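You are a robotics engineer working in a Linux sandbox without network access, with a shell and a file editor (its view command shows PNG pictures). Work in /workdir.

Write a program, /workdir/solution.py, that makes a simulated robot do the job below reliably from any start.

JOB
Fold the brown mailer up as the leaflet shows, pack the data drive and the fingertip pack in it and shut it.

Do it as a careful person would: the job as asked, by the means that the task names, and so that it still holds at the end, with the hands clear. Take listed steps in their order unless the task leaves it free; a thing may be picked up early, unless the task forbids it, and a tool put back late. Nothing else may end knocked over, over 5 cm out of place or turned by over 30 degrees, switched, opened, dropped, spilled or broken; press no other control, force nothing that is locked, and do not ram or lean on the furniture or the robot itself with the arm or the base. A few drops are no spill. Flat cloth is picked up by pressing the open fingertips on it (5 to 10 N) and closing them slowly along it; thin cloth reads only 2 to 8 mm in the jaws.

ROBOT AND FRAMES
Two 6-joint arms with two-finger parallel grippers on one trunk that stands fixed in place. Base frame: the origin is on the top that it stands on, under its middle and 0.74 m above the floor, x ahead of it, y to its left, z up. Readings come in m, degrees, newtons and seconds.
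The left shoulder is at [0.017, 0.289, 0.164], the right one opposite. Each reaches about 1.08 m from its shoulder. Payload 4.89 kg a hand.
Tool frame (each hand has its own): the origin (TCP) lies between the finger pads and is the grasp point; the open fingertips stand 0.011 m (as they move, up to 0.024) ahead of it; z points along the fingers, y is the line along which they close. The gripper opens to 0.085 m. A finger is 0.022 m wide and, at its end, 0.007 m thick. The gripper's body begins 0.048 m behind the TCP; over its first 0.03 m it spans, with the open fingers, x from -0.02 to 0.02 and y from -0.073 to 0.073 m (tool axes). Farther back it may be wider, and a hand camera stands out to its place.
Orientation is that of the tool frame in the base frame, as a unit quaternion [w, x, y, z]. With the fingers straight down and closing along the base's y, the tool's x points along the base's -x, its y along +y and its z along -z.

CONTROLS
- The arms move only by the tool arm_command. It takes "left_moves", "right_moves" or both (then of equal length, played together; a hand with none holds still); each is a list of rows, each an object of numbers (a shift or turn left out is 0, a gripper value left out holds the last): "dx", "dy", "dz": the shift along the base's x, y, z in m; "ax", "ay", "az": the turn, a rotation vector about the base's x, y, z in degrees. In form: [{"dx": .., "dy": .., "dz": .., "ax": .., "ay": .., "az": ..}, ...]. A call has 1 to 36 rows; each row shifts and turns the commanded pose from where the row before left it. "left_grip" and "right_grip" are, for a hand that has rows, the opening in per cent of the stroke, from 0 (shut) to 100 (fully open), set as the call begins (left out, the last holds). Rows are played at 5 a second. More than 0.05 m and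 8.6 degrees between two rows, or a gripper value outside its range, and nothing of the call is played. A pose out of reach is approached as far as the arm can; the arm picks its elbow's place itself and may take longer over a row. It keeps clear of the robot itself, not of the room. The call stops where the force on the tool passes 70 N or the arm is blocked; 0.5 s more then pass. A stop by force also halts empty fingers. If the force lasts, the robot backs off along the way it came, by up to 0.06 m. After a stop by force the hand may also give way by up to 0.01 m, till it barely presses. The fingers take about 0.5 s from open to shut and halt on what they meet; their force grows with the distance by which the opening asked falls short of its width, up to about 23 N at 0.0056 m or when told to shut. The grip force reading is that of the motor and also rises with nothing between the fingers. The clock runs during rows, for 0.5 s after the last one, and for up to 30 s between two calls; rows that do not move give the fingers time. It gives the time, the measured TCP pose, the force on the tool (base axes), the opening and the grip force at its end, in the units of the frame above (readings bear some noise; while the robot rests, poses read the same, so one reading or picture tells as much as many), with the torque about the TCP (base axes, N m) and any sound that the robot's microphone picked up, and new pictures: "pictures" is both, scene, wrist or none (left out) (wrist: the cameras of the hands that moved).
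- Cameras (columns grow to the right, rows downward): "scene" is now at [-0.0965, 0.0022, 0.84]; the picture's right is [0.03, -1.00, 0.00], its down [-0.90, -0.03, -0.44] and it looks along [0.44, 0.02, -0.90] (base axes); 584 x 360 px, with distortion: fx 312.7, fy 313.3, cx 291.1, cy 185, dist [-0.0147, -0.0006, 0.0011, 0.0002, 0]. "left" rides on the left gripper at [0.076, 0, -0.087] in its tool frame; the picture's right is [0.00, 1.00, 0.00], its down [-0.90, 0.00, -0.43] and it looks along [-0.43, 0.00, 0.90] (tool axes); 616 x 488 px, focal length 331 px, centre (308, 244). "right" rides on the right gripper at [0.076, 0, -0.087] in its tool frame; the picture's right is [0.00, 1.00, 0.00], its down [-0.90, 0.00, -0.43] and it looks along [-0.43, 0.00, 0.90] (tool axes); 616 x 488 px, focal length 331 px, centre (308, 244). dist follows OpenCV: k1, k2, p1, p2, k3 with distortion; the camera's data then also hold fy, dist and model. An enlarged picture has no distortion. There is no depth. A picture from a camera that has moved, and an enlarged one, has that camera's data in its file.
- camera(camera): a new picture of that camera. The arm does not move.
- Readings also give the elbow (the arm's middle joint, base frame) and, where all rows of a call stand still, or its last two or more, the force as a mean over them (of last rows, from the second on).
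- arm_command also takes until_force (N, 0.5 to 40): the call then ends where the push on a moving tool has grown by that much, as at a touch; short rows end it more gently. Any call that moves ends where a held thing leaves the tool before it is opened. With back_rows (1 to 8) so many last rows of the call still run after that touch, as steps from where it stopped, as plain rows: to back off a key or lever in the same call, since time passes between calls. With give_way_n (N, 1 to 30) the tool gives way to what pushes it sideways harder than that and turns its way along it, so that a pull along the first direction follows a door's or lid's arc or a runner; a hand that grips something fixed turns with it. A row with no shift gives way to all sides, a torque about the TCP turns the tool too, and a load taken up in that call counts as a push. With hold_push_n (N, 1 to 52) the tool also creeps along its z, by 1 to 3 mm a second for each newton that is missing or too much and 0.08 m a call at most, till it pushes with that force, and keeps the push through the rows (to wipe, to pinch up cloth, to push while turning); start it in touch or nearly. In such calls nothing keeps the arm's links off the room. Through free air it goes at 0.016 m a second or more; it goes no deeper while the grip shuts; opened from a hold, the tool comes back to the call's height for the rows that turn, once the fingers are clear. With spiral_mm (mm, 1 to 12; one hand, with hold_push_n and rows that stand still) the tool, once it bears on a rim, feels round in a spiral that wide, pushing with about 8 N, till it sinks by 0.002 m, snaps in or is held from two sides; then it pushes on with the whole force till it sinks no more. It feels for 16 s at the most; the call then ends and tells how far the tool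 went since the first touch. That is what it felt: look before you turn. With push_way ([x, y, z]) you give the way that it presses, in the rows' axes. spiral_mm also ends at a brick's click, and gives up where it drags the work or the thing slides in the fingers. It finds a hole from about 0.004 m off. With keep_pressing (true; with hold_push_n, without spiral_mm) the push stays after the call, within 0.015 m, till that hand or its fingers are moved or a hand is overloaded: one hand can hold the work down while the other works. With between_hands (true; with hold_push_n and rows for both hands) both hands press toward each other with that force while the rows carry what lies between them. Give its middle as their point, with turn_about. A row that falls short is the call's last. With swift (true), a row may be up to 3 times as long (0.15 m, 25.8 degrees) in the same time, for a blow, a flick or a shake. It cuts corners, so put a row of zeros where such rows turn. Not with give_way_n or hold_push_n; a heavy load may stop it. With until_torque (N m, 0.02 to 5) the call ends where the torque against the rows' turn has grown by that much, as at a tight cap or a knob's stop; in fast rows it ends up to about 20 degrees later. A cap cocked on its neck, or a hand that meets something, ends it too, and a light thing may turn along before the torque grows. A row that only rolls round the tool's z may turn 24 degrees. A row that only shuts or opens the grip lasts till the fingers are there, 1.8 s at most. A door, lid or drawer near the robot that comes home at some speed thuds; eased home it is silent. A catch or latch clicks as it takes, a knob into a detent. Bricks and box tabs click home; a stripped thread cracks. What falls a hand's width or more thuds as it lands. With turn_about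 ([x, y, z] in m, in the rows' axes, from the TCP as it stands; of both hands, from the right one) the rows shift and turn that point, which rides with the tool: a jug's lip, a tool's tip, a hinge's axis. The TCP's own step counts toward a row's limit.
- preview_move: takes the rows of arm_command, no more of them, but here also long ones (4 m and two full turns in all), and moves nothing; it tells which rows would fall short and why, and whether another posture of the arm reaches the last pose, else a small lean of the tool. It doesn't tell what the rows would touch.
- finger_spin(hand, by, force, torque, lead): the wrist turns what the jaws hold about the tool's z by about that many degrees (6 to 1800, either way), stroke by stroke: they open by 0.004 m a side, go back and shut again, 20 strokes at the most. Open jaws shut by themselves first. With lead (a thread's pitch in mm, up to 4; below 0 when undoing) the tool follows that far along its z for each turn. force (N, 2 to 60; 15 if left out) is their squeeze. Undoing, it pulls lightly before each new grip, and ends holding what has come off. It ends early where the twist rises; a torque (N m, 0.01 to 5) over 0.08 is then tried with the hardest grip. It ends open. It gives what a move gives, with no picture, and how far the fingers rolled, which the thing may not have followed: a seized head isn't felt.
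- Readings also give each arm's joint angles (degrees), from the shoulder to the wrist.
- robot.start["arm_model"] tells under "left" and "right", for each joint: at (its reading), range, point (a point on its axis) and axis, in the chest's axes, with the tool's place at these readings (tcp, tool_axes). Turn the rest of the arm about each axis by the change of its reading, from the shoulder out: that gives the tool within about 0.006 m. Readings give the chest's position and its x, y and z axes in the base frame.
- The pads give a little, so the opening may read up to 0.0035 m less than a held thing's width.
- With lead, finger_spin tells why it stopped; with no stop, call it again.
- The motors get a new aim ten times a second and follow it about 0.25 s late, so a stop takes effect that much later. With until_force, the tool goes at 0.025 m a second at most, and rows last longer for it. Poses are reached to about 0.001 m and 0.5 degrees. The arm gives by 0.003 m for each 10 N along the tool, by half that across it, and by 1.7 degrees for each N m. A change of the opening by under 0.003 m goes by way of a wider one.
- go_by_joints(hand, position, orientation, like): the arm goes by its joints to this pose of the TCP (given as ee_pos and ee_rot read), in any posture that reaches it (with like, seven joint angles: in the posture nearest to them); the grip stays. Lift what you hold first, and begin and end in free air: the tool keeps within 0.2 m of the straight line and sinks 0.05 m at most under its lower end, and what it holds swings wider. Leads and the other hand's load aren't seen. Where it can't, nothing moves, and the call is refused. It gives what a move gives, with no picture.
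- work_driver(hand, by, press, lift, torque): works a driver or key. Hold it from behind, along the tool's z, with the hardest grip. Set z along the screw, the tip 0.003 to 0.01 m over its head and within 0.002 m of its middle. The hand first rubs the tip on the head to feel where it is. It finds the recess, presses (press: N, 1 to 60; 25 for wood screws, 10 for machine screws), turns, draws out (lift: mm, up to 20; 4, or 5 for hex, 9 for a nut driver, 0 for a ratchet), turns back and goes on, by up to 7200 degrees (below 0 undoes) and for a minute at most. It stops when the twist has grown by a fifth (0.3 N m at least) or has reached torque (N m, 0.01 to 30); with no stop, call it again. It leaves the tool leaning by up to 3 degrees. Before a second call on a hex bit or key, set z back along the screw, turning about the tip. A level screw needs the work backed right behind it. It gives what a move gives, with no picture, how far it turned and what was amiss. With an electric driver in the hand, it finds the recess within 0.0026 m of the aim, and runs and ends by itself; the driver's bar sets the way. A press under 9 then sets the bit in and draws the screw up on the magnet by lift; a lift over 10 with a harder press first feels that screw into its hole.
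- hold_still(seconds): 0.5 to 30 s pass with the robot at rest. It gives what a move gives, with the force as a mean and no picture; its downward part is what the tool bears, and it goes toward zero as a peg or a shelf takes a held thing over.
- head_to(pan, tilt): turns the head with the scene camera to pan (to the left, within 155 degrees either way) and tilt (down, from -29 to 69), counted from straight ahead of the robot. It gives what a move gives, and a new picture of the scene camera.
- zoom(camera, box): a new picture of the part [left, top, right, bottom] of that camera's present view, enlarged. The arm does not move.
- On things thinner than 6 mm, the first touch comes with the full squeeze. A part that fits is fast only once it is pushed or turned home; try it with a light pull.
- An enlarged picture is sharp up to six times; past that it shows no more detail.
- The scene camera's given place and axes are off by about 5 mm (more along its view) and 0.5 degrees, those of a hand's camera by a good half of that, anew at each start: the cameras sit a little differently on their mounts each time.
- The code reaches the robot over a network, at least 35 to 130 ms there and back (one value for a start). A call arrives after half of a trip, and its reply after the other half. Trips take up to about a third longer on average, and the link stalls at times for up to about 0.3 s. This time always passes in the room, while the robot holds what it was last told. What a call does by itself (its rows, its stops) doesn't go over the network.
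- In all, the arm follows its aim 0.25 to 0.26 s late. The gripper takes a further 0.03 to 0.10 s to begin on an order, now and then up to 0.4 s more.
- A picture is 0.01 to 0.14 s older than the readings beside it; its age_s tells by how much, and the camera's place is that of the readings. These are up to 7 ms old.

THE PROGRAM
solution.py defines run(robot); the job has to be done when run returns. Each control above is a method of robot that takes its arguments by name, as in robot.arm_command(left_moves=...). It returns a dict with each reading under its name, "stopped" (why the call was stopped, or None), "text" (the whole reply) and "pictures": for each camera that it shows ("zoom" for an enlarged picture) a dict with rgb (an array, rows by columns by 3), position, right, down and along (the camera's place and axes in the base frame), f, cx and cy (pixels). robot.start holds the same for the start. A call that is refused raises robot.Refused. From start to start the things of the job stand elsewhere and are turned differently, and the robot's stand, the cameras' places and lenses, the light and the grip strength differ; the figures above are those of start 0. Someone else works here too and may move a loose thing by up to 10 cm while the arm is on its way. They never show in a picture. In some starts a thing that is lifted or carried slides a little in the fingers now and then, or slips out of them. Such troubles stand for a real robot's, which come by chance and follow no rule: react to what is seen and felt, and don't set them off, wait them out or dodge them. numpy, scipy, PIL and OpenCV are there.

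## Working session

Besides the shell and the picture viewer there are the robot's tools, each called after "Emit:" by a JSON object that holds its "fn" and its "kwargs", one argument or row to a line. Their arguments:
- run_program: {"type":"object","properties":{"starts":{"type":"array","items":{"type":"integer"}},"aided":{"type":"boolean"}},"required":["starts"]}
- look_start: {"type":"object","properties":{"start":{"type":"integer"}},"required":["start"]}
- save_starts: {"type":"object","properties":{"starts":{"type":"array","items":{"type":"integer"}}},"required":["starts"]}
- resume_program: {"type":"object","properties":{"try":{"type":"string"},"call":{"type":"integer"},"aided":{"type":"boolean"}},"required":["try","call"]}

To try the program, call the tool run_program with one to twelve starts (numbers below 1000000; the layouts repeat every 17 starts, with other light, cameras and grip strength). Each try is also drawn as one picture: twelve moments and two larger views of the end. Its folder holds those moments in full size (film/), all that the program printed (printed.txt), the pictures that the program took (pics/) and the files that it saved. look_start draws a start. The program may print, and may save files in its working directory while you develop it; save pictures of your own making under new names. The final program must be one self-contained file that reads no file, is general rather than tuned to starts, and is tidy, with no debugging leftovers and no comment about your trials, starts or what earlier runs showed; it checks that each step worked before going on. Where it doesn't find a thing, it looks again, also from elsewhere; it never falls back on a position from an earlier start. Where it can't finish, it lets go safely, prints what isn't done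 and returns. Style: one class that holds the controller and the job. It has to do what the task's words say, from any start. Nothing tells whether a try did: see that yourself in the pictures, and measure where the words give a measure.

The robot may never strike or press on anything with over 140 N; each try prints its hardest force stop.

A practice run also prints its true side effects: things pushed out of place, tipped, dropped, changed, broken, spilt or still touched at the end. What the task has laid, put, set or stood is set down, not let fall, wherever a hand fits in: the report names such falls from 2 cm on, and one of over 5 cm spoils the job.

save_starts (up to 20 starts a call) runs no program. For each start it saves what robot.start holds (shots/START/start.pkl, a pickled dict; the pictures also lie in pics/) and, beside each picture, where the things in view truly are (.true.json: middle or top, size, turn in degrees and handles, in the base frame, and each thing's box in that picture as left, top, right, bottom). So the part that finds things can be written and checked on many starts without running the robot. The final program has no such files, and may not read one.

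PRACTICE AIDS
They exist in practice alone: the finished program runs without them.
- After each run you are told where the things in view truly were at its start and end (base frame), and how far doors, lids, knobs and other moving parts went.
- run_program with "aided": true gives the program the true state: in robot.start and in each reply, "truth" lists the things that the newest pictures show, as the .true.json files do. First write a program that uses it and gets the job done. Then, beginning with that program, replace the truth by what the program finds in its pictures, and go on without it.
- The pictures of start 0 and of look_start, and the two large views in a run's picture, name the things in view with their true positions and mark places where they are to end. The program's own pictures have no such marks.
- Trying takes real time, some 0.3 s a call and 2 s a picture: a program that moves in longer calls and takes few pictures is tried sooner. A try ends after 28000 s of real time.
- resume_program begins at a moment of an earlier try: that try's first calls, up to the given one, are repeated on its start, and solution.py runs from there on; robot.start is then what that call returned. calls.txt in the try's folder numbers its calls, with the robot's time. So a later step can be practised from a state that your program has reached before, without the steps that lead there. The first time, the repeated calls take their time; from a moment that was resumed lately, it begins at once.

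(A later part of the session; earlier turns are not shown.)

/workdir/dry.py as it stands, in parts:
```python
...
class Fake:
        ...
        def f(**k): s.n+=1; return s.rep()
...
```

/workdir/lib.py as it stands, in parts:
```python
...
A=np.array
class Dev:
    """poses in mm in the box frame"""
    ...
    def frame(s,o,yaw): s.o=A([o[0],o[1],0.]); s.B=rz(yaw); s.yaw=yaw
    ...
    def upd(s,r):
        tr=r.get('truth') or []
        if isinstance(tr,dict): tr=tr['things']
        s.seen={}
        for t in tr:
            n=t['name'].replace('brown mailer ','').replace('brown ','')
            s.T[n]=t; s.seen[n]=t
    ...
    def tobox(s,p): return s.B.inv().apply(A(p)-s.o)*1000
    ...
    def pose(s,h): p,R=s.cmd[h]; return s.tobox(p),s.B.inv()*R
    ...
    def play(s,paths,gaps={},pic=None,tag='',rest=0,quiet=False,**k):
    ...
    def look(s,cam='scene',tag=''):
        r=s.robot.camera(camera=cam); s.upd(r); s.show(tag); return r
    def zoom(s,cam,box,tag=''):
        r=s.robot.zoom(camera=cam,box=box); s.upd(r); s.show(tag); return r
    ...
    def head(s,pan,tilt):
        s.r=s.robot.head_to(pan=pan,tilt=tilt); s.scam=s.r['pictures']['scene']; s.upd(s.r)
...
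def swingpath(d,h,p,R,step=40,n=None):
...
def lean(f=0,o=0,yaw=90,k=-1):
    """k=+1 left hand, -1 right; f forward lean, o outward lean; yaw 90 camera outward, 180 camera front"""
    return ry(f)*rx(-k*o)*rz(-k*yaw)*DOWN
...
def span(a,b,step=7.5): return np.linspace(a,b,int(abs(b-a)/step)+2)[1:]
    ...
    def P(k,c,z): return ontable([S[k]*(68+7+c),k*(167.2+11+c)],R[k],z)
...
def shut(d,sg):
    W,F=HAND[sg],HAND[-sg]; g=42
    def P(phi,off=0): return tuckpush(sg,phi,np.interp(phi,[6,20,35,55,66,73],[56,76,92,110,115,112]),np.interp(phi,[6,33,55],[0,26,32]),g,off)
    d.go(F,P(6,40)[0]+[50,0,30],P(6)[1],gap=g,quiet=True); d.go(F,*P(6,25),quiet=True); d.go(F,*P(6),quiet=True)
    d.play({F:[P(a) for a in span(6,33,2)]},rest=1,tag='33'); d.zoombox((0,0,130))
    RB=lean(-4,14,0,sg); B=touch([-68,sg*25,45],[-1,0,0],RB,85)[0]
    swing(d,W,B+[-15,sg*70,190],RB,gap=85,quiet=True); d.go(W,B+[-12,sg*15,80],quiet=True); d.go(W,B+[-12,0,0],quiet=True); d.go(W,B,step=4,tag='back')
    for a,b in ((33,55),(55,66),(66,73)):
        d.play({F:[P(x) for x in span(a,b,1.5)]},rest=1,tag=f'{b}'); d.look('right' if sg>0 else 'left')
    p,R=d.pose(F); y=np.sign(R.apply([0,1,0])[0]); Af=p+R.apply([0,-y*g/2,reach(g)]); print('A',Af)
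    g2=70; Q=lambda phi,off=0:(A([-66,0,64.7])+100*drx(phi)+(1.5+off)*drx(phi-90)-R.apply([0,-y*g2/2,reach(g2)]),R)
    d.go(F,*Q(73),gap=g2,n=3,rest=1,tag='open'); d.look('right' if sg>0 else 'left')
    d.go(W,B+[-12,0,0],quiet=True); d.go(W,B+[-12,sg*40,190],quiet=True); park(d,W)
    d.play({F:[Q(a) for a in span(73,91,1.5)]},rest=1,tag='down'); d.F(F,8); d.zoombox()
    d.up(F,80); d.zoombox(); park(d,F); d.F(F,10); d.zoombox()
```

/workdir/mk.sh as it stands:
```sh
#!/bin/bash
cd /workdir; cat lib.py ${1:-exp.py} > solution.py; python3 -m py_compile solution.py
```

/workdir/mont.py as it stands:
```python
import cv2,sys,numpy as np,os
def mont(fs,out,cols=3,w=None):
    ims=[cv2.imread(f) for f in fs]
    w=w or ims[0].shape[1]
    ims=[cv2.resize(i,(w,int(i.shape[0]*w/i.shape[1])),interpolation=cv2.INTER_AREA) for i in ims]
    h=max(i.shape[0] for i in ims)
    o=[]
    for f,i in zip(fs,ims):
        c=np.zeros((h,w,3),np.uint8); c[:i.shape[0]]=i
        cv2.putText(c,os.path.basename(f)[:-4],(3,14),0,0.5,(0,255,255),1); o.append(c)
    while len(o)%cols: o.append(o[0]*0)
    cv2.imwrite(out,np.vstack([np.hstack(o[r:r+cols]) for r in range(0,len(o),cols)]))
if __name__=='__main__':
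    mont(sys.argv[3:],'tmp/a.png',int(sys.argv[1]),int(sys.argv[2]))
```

Emit:
{"fn": "resume_program", "kwargs": {
  "try": "030_start11",
  "call": 203,
  "aided": true
}}

```text
start 11: the program ran to its end; ended at 538 s after 42 calls; force stops 0; side effects: none; picture: runs/032_start11/film.png
truly, at the start (base frame, m): brown mailer middle [0.17, -0.001, 0.002], turned 79.0 degrees; data drive middle [0.241, -0.348, 0.008], turned 160.0 degrees; brown mailer inside top [0.166, 0.0, 0.003], turned 79.0 degrees; fingertip pack middle [0.04, 0.245, 0.01], turned 109.0 degrees
truly, at the end (base frame, m): brown mailer middle [0.29, -0.004, 0.002], turned 89.0 degrees; data drive middle [0.241, -0.348, 0.008], turned 160.0 degrees; brown mailer inside top [0.286, -0.004, 0.003], turned 89.0 degrees; fingertip pack middle [0.072, 0.282, 0.01], turned 168.0 degrees; brown mailer left lid wing middle [0.29, -0.1, 0.086], turned to 93.2 degrees (shut 90.0, open 0.0); brown mailer right lid wing middle [0.294, 0.092, 0.086], turned to 92.1 degrees (shut 90.0, open 0.0); brown mailer left wall top middle [0.288, -0.109, 0.064], turned to 94.3 degrees (shut 90.0, open 0.0); brown mailer right wall top middle [0.292, 0.101, 0.064], turned to 93.6 degrees (shut 90.0, open 0.0); brown mailer left front ear middle [0.327, -0.11, 0.034], turned to 89.6 degrees (shut 90.0, open 0.0); brown mailer left outer wall middle [0.288, -0.112, 0.033], turned to 89.6 degrees (shut 90.0, open 0.0); brown mailer right outer wall middle [0.292, 0.105, 0.033], turned to 89.6 degrees (shut 90.0, open 0.0); brown mailer left inner wall middle [0.288, -0.105, 0.033], turned to 85.1 degrees (shut 90.0, open 0.0); brown mailer tuck flap middle [0.354, -0.005, 0.132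], turned to 60.6 degrees (shut 90.0, open 0.0); brown mailer right inner wall middle [0.292, 0.097, 0.033], turned to 85.8 degrees (shut 90.0, open 0.0); brown mailer lid middle [0.276, -0.004, 0.104], turned to 51.4 degrees (shut 90.0, open 0.0); brown mailer front wall middle [0.359, -0.005, 0.033], turned to 85.4 degrees (shut 90.0, open 0.0)
truly, parts that move: brown mailer tuck flap turns from 90 (shut) to 0 (open) degrees: 0.6 at the start, 0.4 to 105.4 on the way, 60.6 at the end; brown mailer left lid wing turns from 90 (shut) to 0 (open) degrees: 93.4 at the start, 93.2 to 93.4 on the way, 93.2 at the end; brown mailer lid turns from 90 (shut) to 0 (open) degrees: 4.8 at the start, 1.4 to 82.3 on the way, 51.4 at the end; brown mailer right lid wing turns from 90 (shut) to 0 (open) degrees: 92.3 at the start, 92.1 to 92.3 on the way, 92.1 at the end; brown mailer left wall top turns from 90 (shut) to 0 (open) degrees: 94.6 at the start, 94.3 to 94.6 on the way, 94.3 at the end; brown mailer back wall turns from 90 (shut) to 0 (open) degrees: 86.1 at the start, 86.1 to 91.2 on the way, 91.2 at the end; brown mailer left back ear turns from 90 (shut) to 0 (open) degrees: 89.6 at the start, 89.6 to 89.6 on the way, 89.6 at the end; brown mailer left inner wall turns from 90 (shut) to 0 (open) degrees: 84.8 at the start, 84.8 to 85.1 on the way, 85.1 at the end
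460s prefold: R[ 10.9 -54.4 167.2] err[0.7 0.6 1. ] F[-0.6 -0.2  2.3] g2.6 
   T  BW=91 FW=89 LBE=90 LFE=90 LIW=85 LLW=93 LOW=90 LWT=94 lid=15 [box [ 3. -7.  2.] yaw 0 tilt 0] RLW=92 RWT=94 TF=105
   T  BW=91 FW=89 LBE=90 LFE=90 LIW=85 LLW=93 LOW=90 LWT=94 lid=3 [box [ 1. -7.  2.] yaw 0 tilt 0] RLW=92 RWT=94 TF=58
478s 33: R[ 20.6   0.5 190.2] err[0.9 0.5 1.2] F[1.  0.3 3.5] g42.6 
   T  BW=91 FW=89 LFE=90 LIW=85 LLW=93 LWT=94 lid=26 [box [3. 0. 2.] yaw 0 tilt 0] RFE=90 RIW=86 RLW=92 RWT=94 TF=93
489s back: L[-82.6  28.4  55.4] err[-2.   0.7 -0.2] F[ 0.2 -0.2 -0.3] g85.1 
492s 55: R[ 44.4   0.9 142.9] err[1.5 0.9 1.6] F[ 2.4 -0.4  2.6] g42.6 
   T  BW=91 FW=89 LFE=90 LIW=85 LLW=93 LWT=94 lid=50 [box [-4.  0.  2.] yaw 0 tilt 0] RIW=86 RLW=92 ROW=90 RWT=94 TF=101
495s 66: R[ 48.6   0.1 119.2] err[1.5 0.1 1.8] F[ 4.5 -2.4  4.2] g43.7 
   T  BW=91 FW=89 LFE=90 LLW=93 LWT=94 lid=61 [box [-5.  0.  2.] yaw -1 tilt 0] RFE=90 RIW=86 RLW=92 ROW=90 RWT=94 TF=103
497s 73: R[ 51.4   0.1 112.1] err[0.8 0.1 9.9] F[-1.3 -4.3 26.6] g46.4 
   T  BW=91 FW=86 LFE=90 LLW=93 LWT=94 lid=64 [box [-5.  0.  2.] yaw -1 tilt 0] RFE=90 RIW=86 RLW=92 ROW=90 RWT=94 TF=99
A [21.1  0.  94.7]
499s open: R[67.   0.1 92.2] err[-0.4  0.1  1.8] F[-2.4  0.5  2.4] g73.0 
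   T  BW=91 FW=85 LFE=90 LIW=85 LLW=93 LWT=94 lid=68 [box [ 4. -1.  2.] yaw -1 tilt 0] RIW=86 RLW=92 ROW=90 RWT=94 TF=78
511s down: R[74.2  0.3 64.1] err[2.  0.3 4.6] aerr2.6 F[ 5.5 -0.6 12.5] g79.9 
   T  FW=85 LFE=90 LIW=85 LLW=93 LOW=90 LWT=94 lid=82 [box [3. 0. 2.] yaw -1 tilt 0] RIW=86 RLW=92 ROW=90 RWT=94 TF=60
   (left the tool)
   T  FW=85 LFE=90 LIW=85 LLW=93 LOW=90 LWT=94 lid=51 [box [10. -1.  2.] yaw -1 tilt 0] RIW=86 RLW=92 ROW=90 RWT=94 TF=61
   T  FW=85 LFE=90 LIW=85 LLW=93 LOW=90 LWT=94 lid=51 [box [10. -1.  2.] yaw -1 tilt 0] RIW=86 RLW=92 ROW=90 RWT=94 TF=61
```

```bash
cd /workdir; python3 - <<'E'
s=open('lib.py').read()
s=s.replace("""    for a,b in ((33,55),(55,66),(66,73)):
        d.play({F:[P(x) for x in span(a,b,1.5)]},rest=1,tag=f'{b}'); d.look('right' if sg>0 else 'left')
""","""    for a,b in ((33,52),(52,62),(62,68),(68,74)):
        d.play({F:[P(x) for x in span(a,b,1.5)]},rest=1,tag=f'{b}'); d.look('right' if sg>0 else 'left')
        if a==33:
            e=(d.tobox(d.r[W+'_ee_pos'])-B)[0]-(d.tobox(d.r[F+'_ee_pos'])-d.pose(F)[0])[0]-1.5; print('shift',e); d.frame(d.o+d.B.apply([e/1000,0,0]),d.yaw)
""")
open('lib.py','w').write(s)
E
./mk.sh
```

```text
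(no output)
```

Emit:
{"fn": "resume_program", "kwargs": {
  "try": "030_start11",
  "call": 203,
  "aided": true
}}

```text
start 11: the program ran to its end; ended at 537 s after 43 calls; force stops 0; side effects: none; picture: runs/033_start11/film.png
truly, at the start (base frame, m): brown mailer middle [0.17, -0.001, 0.002], turned 79.0 degrees; data drive middle [0.241, -0.348, 0.008], turned 160.0 degrees; brown mailer inside top [0.166, 0.0, 0.003], turned 79.0 degrees; fingertip pack middle [0.04, 0.245, 0.01], turned 109.0 degrees
truly, at the end (base frame, m): brown mailer middle [0.28, -0.004, 0.002], turned 89.0 degrees; data drive middle [0.241, -0.348, 0.008], turned 160.0 degrees; brown mailer inside top [0.276, -0.004, 0.003], turned 89.0 degrees; fingertip pack middle [0.072, 0.282, 0.01], turned 168.0 degrees; brown mailer left wall top middle [0.277, -0.11, 0.064], turned to 94.4 degrees (shut 90.0, open 0.0); brown mailer right wall top middle [0.282, 0.101, 0.064], turned to 93.7 degrees (shut 90.0, open 0.0); brown mailer left front ear middle [0.315, -0.11, 0.033], turned to 89.6 degrees (shut 90.0, open 0.0); brown mailer left outer wall middle [0.277, -0.113, 0.033], turned to 89.6 degrees (shut 90.0, open 0.0); brown mailer right outer wall middle [0.282, 0.104, 0.033], turned to 89.6 degrees (shut 90.0, open 0.0); brown mailer left lid wing middle [0.279, -0.1, 0.041], turned to 93.2 degrees (shut 90.0, open 0.0); brown mailer right lid wing middle [0.283, 0.092, 0.041], turned to 92.1 degrees (shut 90.0, open 0.0); brown mailer left inner wall middle [0.277, -0.106, 0.033], turned to 85.0 degrees (shut 90.0, open 0.0); brown mailer right inner wall middle [0.282, 0.097, 0.033], turned to 85.7 degrees (shut 90.0, open 0.0); brown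 mailer tuck flap middle [0.344, -0.006, 0.036], turned to 90.7 degrees (shut 90.0, open 0.0); brown mailer front wall middle [0.347, -0.006, 0.033], turned to 88.0 degrees (shut 90.0, open 0.0); brown mailer lid middle [0.279, -0.004, 0.064], turned to 88.8 degrees (shut 90.0, open 0.0)
truly, parts that move: brown mailer tuck flap turns from 90 (shut) to 0 (open) degrees: 0.6 at the start, 0.6 to 109.6 on the way, 90.7 at the end; brown mailer left lid wing turns from 90 (shut) to 0 (open) degrees: 93.4 at the start, 93.2 to 93.4 on the way, 93.2 at the end; brown mailer lid turns from 90 (shut) to 0 (open) degrees: 4.8 at the start, 1.4 to 88.8 on the way, 88.8 at the end; brown mailer right lid wing turns from 90 (shut) to 0 (open) degrees: 92.3 at the start, 92.1 to 92.3 on the way, 92.1 at the end; brown mailer left wall top turns from 90 (shut) to 0 (open) degrees: 94.6 at the start, 94.4 to 94.6 on the way, 94.4 at the end; brown mailer back wall turns from 90 (shut) to 0 (open) degrees: 86.1 at the start, 86.1 to 91.2 on the way, 91.2 at the end; brown mailer left back ear turns from 90 (shut) to 0 (open) degrees: 89.6 at the start, 89.6 to 89.6 on the way, 89.6 at the end; brown mailer left inner wall turns from 90 (shut) to 0 (open) degrees: 84.8 at the start, 84.8 to 85 on the way, 85 at the end
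460s prefold: R[ 11.1 -54.2 167.1] err[0.9 0.8 0.9] F[-0.3  0.3  2. ] g2.6 
   T  BW=91 FW=89 LBE=90 LFE=90 LIW=85 LLW=93 LOW=90 LWT=94 lid=14 [box [ 1. -6.  2.] yaw 0 tilt 1] RLW=92 RWT=94 TF=105
   T  BW=91 FW=89 LBE=90 LFE=90 LIW=85 LLW=93 LOW=90 LWT=94 lid=3 [box [ 2. -7.  2.] yaw 0 tilt 0] RLW=92 RWT=94 TF=58
478s 33: R[ 21.2   0.6 189.9] err[1.5 0.6 0.9] F[-0.1 -0.4  2.5] g42.2 
   T  BW=91 FW=89 LFE=90 LIW=85 LLW=93 LWT=94 lid=28 [box [1. 0. 2.] yaw 0 tilt 0] RFE=90 RIW=86 RLW=92 RWT=94 TF=90
488s back: L[-80.8  28.1  55.9] F[-0.4 -0.1  0.5] g85.4 
492s 52: R[ 42.4   0.4 149.8] err[1.3 0.4 1.9] F[2.  0.3 3. ] g42.2 
   T  BW=91 FW=89 LFE=90 LIW=85 LLW=93 LWT=94 lid=48 [box [-1. -1.  2.] yaw 0 tilt 0] RIW=86 RLW=92 ROW=90 RWT=94 TF=100
shift -3.387870996181242
494s 62: R[ 47.4   0.  127.3] err[1.2 0.  1.2] F[ 3.  -0.2  2.5] g42.2 
   T  BW=91 FW=89 LFE=90 LIW=85 LLW=93 LWT=94 lid=57 [box [ 0.4 -1.   2. ] yaw -1 tilt 0] RIW=86 RLW=92 ROW=90 RWT=94 TF=108
496s 68: R[ 49.7  -0.2 114.4] err[ 1.4 -0.2  1.3] F[ 3.6 -0.4  1.9] g42.2 
   T  BW=91 FW=89 LFE=90 LLW=93 LWT=94 lid=63 [box [ 0.4 -1.   2. ] yaw -1 tilt 0] RFE=90 RIW=86 RLW=92 ROW=90 RWT=94 TF=110
498s 74: R[ 52.7  -0.3 101.8] err[ 2.  -0.3  1.8] F[ 5.3 -0.9  4.4] g43.5 
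   T  BW=91 FW=89 LFE=90 LLW=93 LWT=94 lid=70 [box [-0.6 -1.   2. ] yaw -1 tilt 0] RFE=90 RIW=86 RLW=92 ROW=90 RWT=94 TF=107
A [21.2  0.  92.5]
500s open: R[67.5  0.4 91.5] err[0.1 0.4 1.1] F[0.  0.1 0.2] g69.9 
   T  BW=91 FW=88 LFE=90 LLW=93 LWT=94 lid=70 [box [ 1.4 -1.   2. ] yaw -1 tilt 0] RFE=90 RIW=86 RLW=92 ROW=90 RWT=94 TF=101
512s down: R[72.6  0.4 59.9] F[-0.4  0.   2. ] g70.2 
   T  FW=88 LFE=90 LIW=85 LLW=93 LWT=94 lid=89 [box [ 2.4 -1.   2. ] yaw -1 tilt 0] RFE=90 RIW=86 RLW=92 ROW=90 RWT=94 TF=91
   T  FW=88 LFE=90 LIW=85 LLW=93 LWT=94 lid=89 [box [ 2.4 -1.   2. ] yaw -1 tilt 0] RFE=90 RIW=86 RLW=92 ROW=90 RWT=94 TF=91
   T  FW=88 LFE=90 LIW=85 LLW=93 LOW=90 LWT=94 [box [ 2.4 -1.   2. ] yaw -1 tilt 0] RFE=90 RIW=86 RLW=92 ROW=90 RWT=94 TF=91
```

```bash
cd /workdir; cp lib.py lib_v2.py; python3 mont.py 3 584 $(ls runs/033_start11/pics/*.png | tail -9)
```

```text
(no output)
```

View /workdir/tmp/a.png

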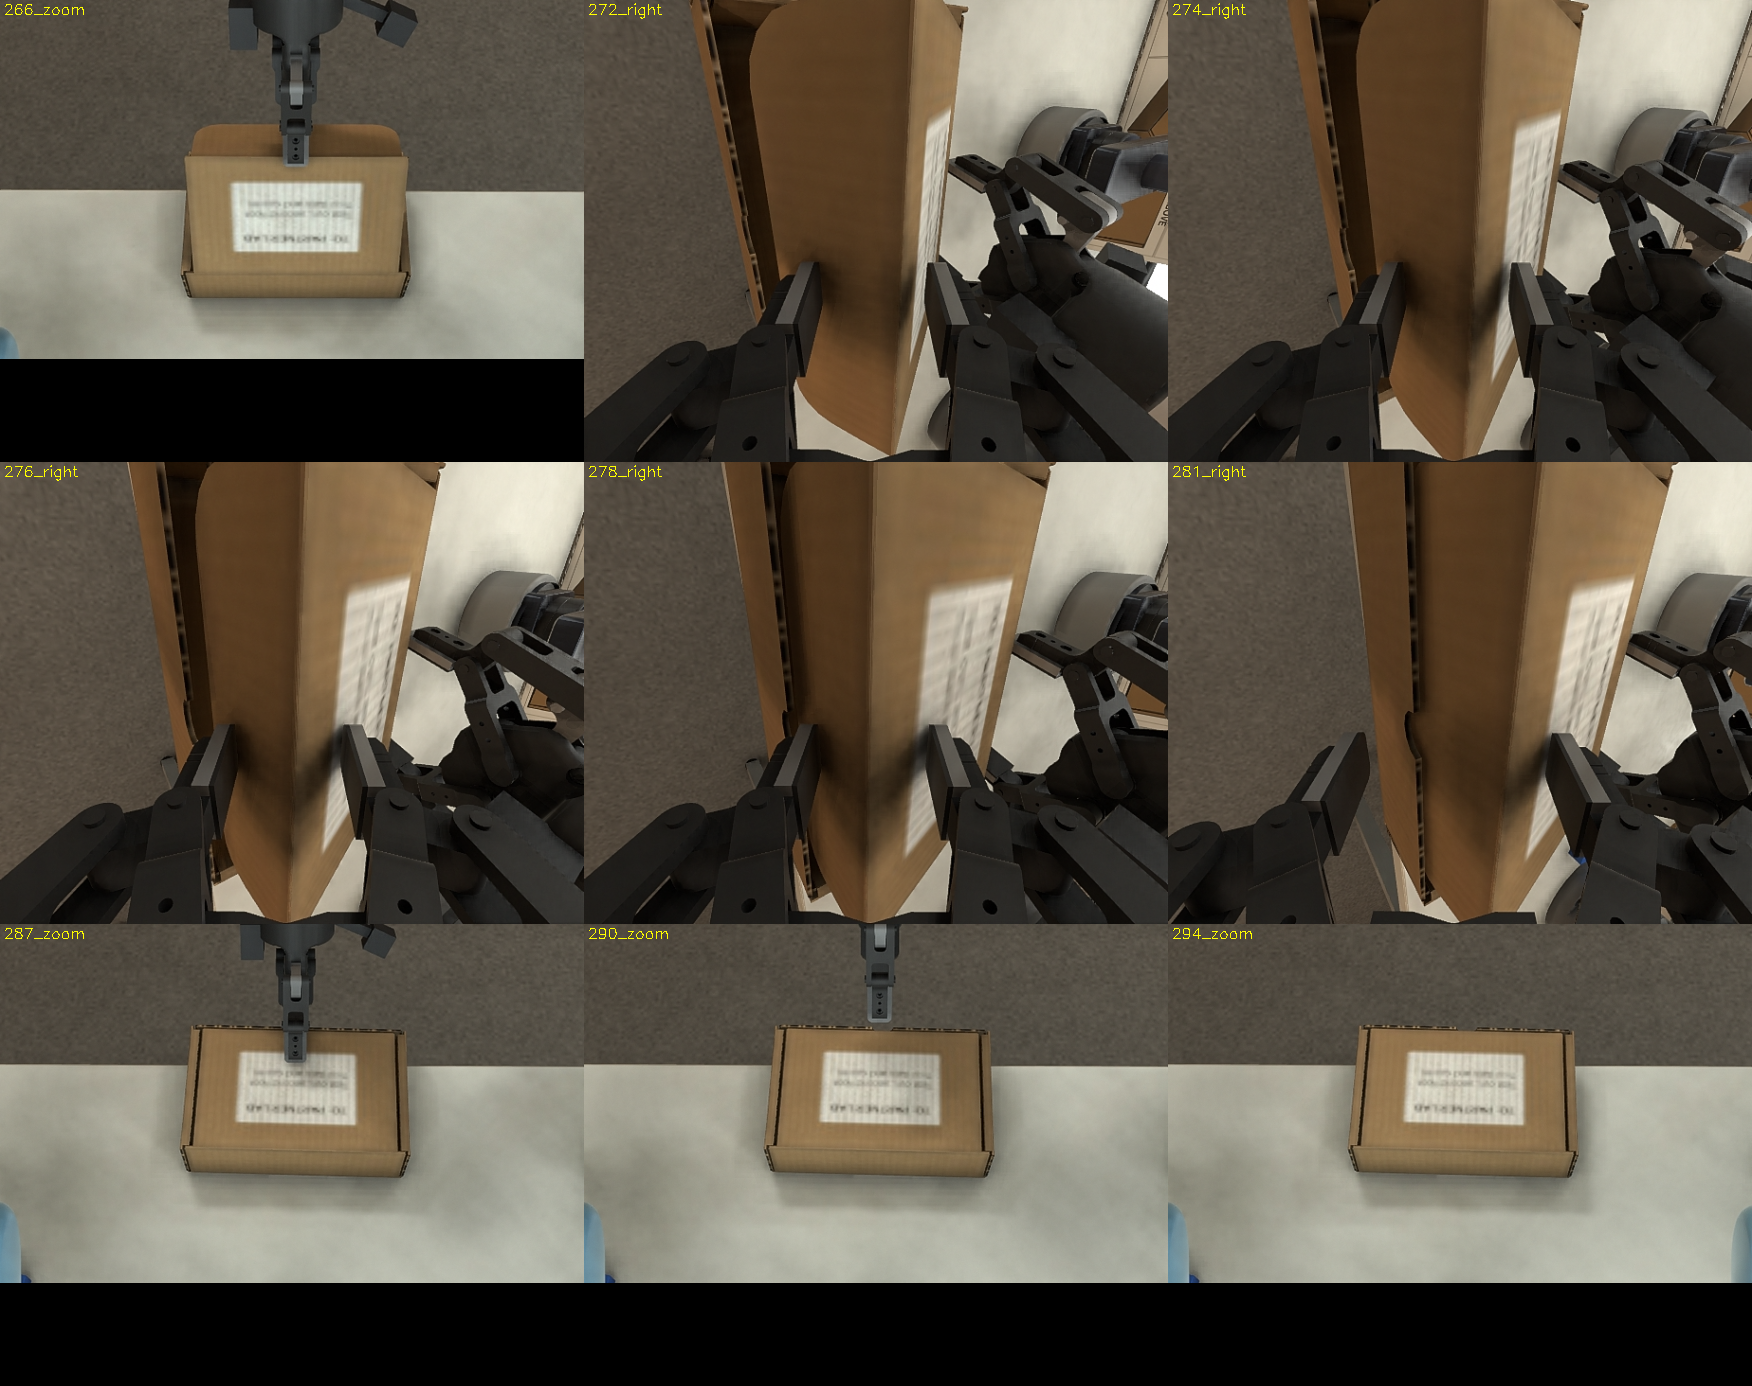

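```bash
cd /workdir; cat > exp.py <<'E'
import pickle
def run(robot):
    d=Dev(robot,(0,0),0); data=[]
    def rec(tag,r): d.upd(r); data.append((tag,r['pictures'],r.get('truth'),{h:(d.r[h+'_ee_pos'],d.r[h+'_ee_rot']) for h in('left','right')}))
    K=(('left',1),('right',-1))
    def to(f,**k): 
        g={h:f(s) for h,s in K}; n=max(len(swingpath(d,h,*g[h])) for h in g)
        return d.play({h:swingpath(d,h,*g[h],n=n) for h in g},rest=2,quiet=True,**k)
    to(lambda s:(A([440,300*s,280]),lean(0,0,90,s)))
    rec('B',robot.camera(camera='left')); rec('B',robot.camera(camera='right'))
    rec('S',robot.head_to(pan=0,tilt=66)); rec('Z',robot.zoom(camera='scene',box=[146,110,438,290]))
    to(lambda s:(A([380,150*s,290]),lean(22,0,0,s)))
    rec('A',robot.camera(camera='left')); rec('A',robot.camera(camera='right')); rec('SA',robot.camera(camera='scene'))
    to(lambda s:(A([420,400*s,260]),lean(20,0,110,s)))
    rec('C',robot.camera(camera='left')); rec('C',robot.camera(camera='right'))
    pickle.dump((data,d.T),open('survey.pkl','wb'))
    for n in ('data drive','fingertip pack'): print(n,d.T.get(n,{}).get('centre'),d.T.get(n,{}).get('yaw'))
    d.head(150,0)
E
./mk.sh; python3 dry.py 0 1 2 3 4 5 6 7 8 9 10 11 12 13 14 15 16 2>&1 | tail -30; rm -f survey.pkl
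```

```text
start 0 calls 13 bad 0
start 1 calls 13 bad 0
start 2 calls 13 bad 0
start 3 calls 13 bad 0
start 4 calls 13 bad 0
start 5 calls 13 bad 0
start 6 calls 13 bad 0
start 7 calls 13 bad 0
start 8 calls 13 bad 0
start 9 calls 13 bad 0
start 10 calls 13 bad 0
start 11 calls 13 bad 0
start 12 calls 13 bad 0
start 13 calls 13 bad 0
start 14 calls 13 bad 0
start 15 calls 13 bad 0
start 16 calls 13 bad 0
```

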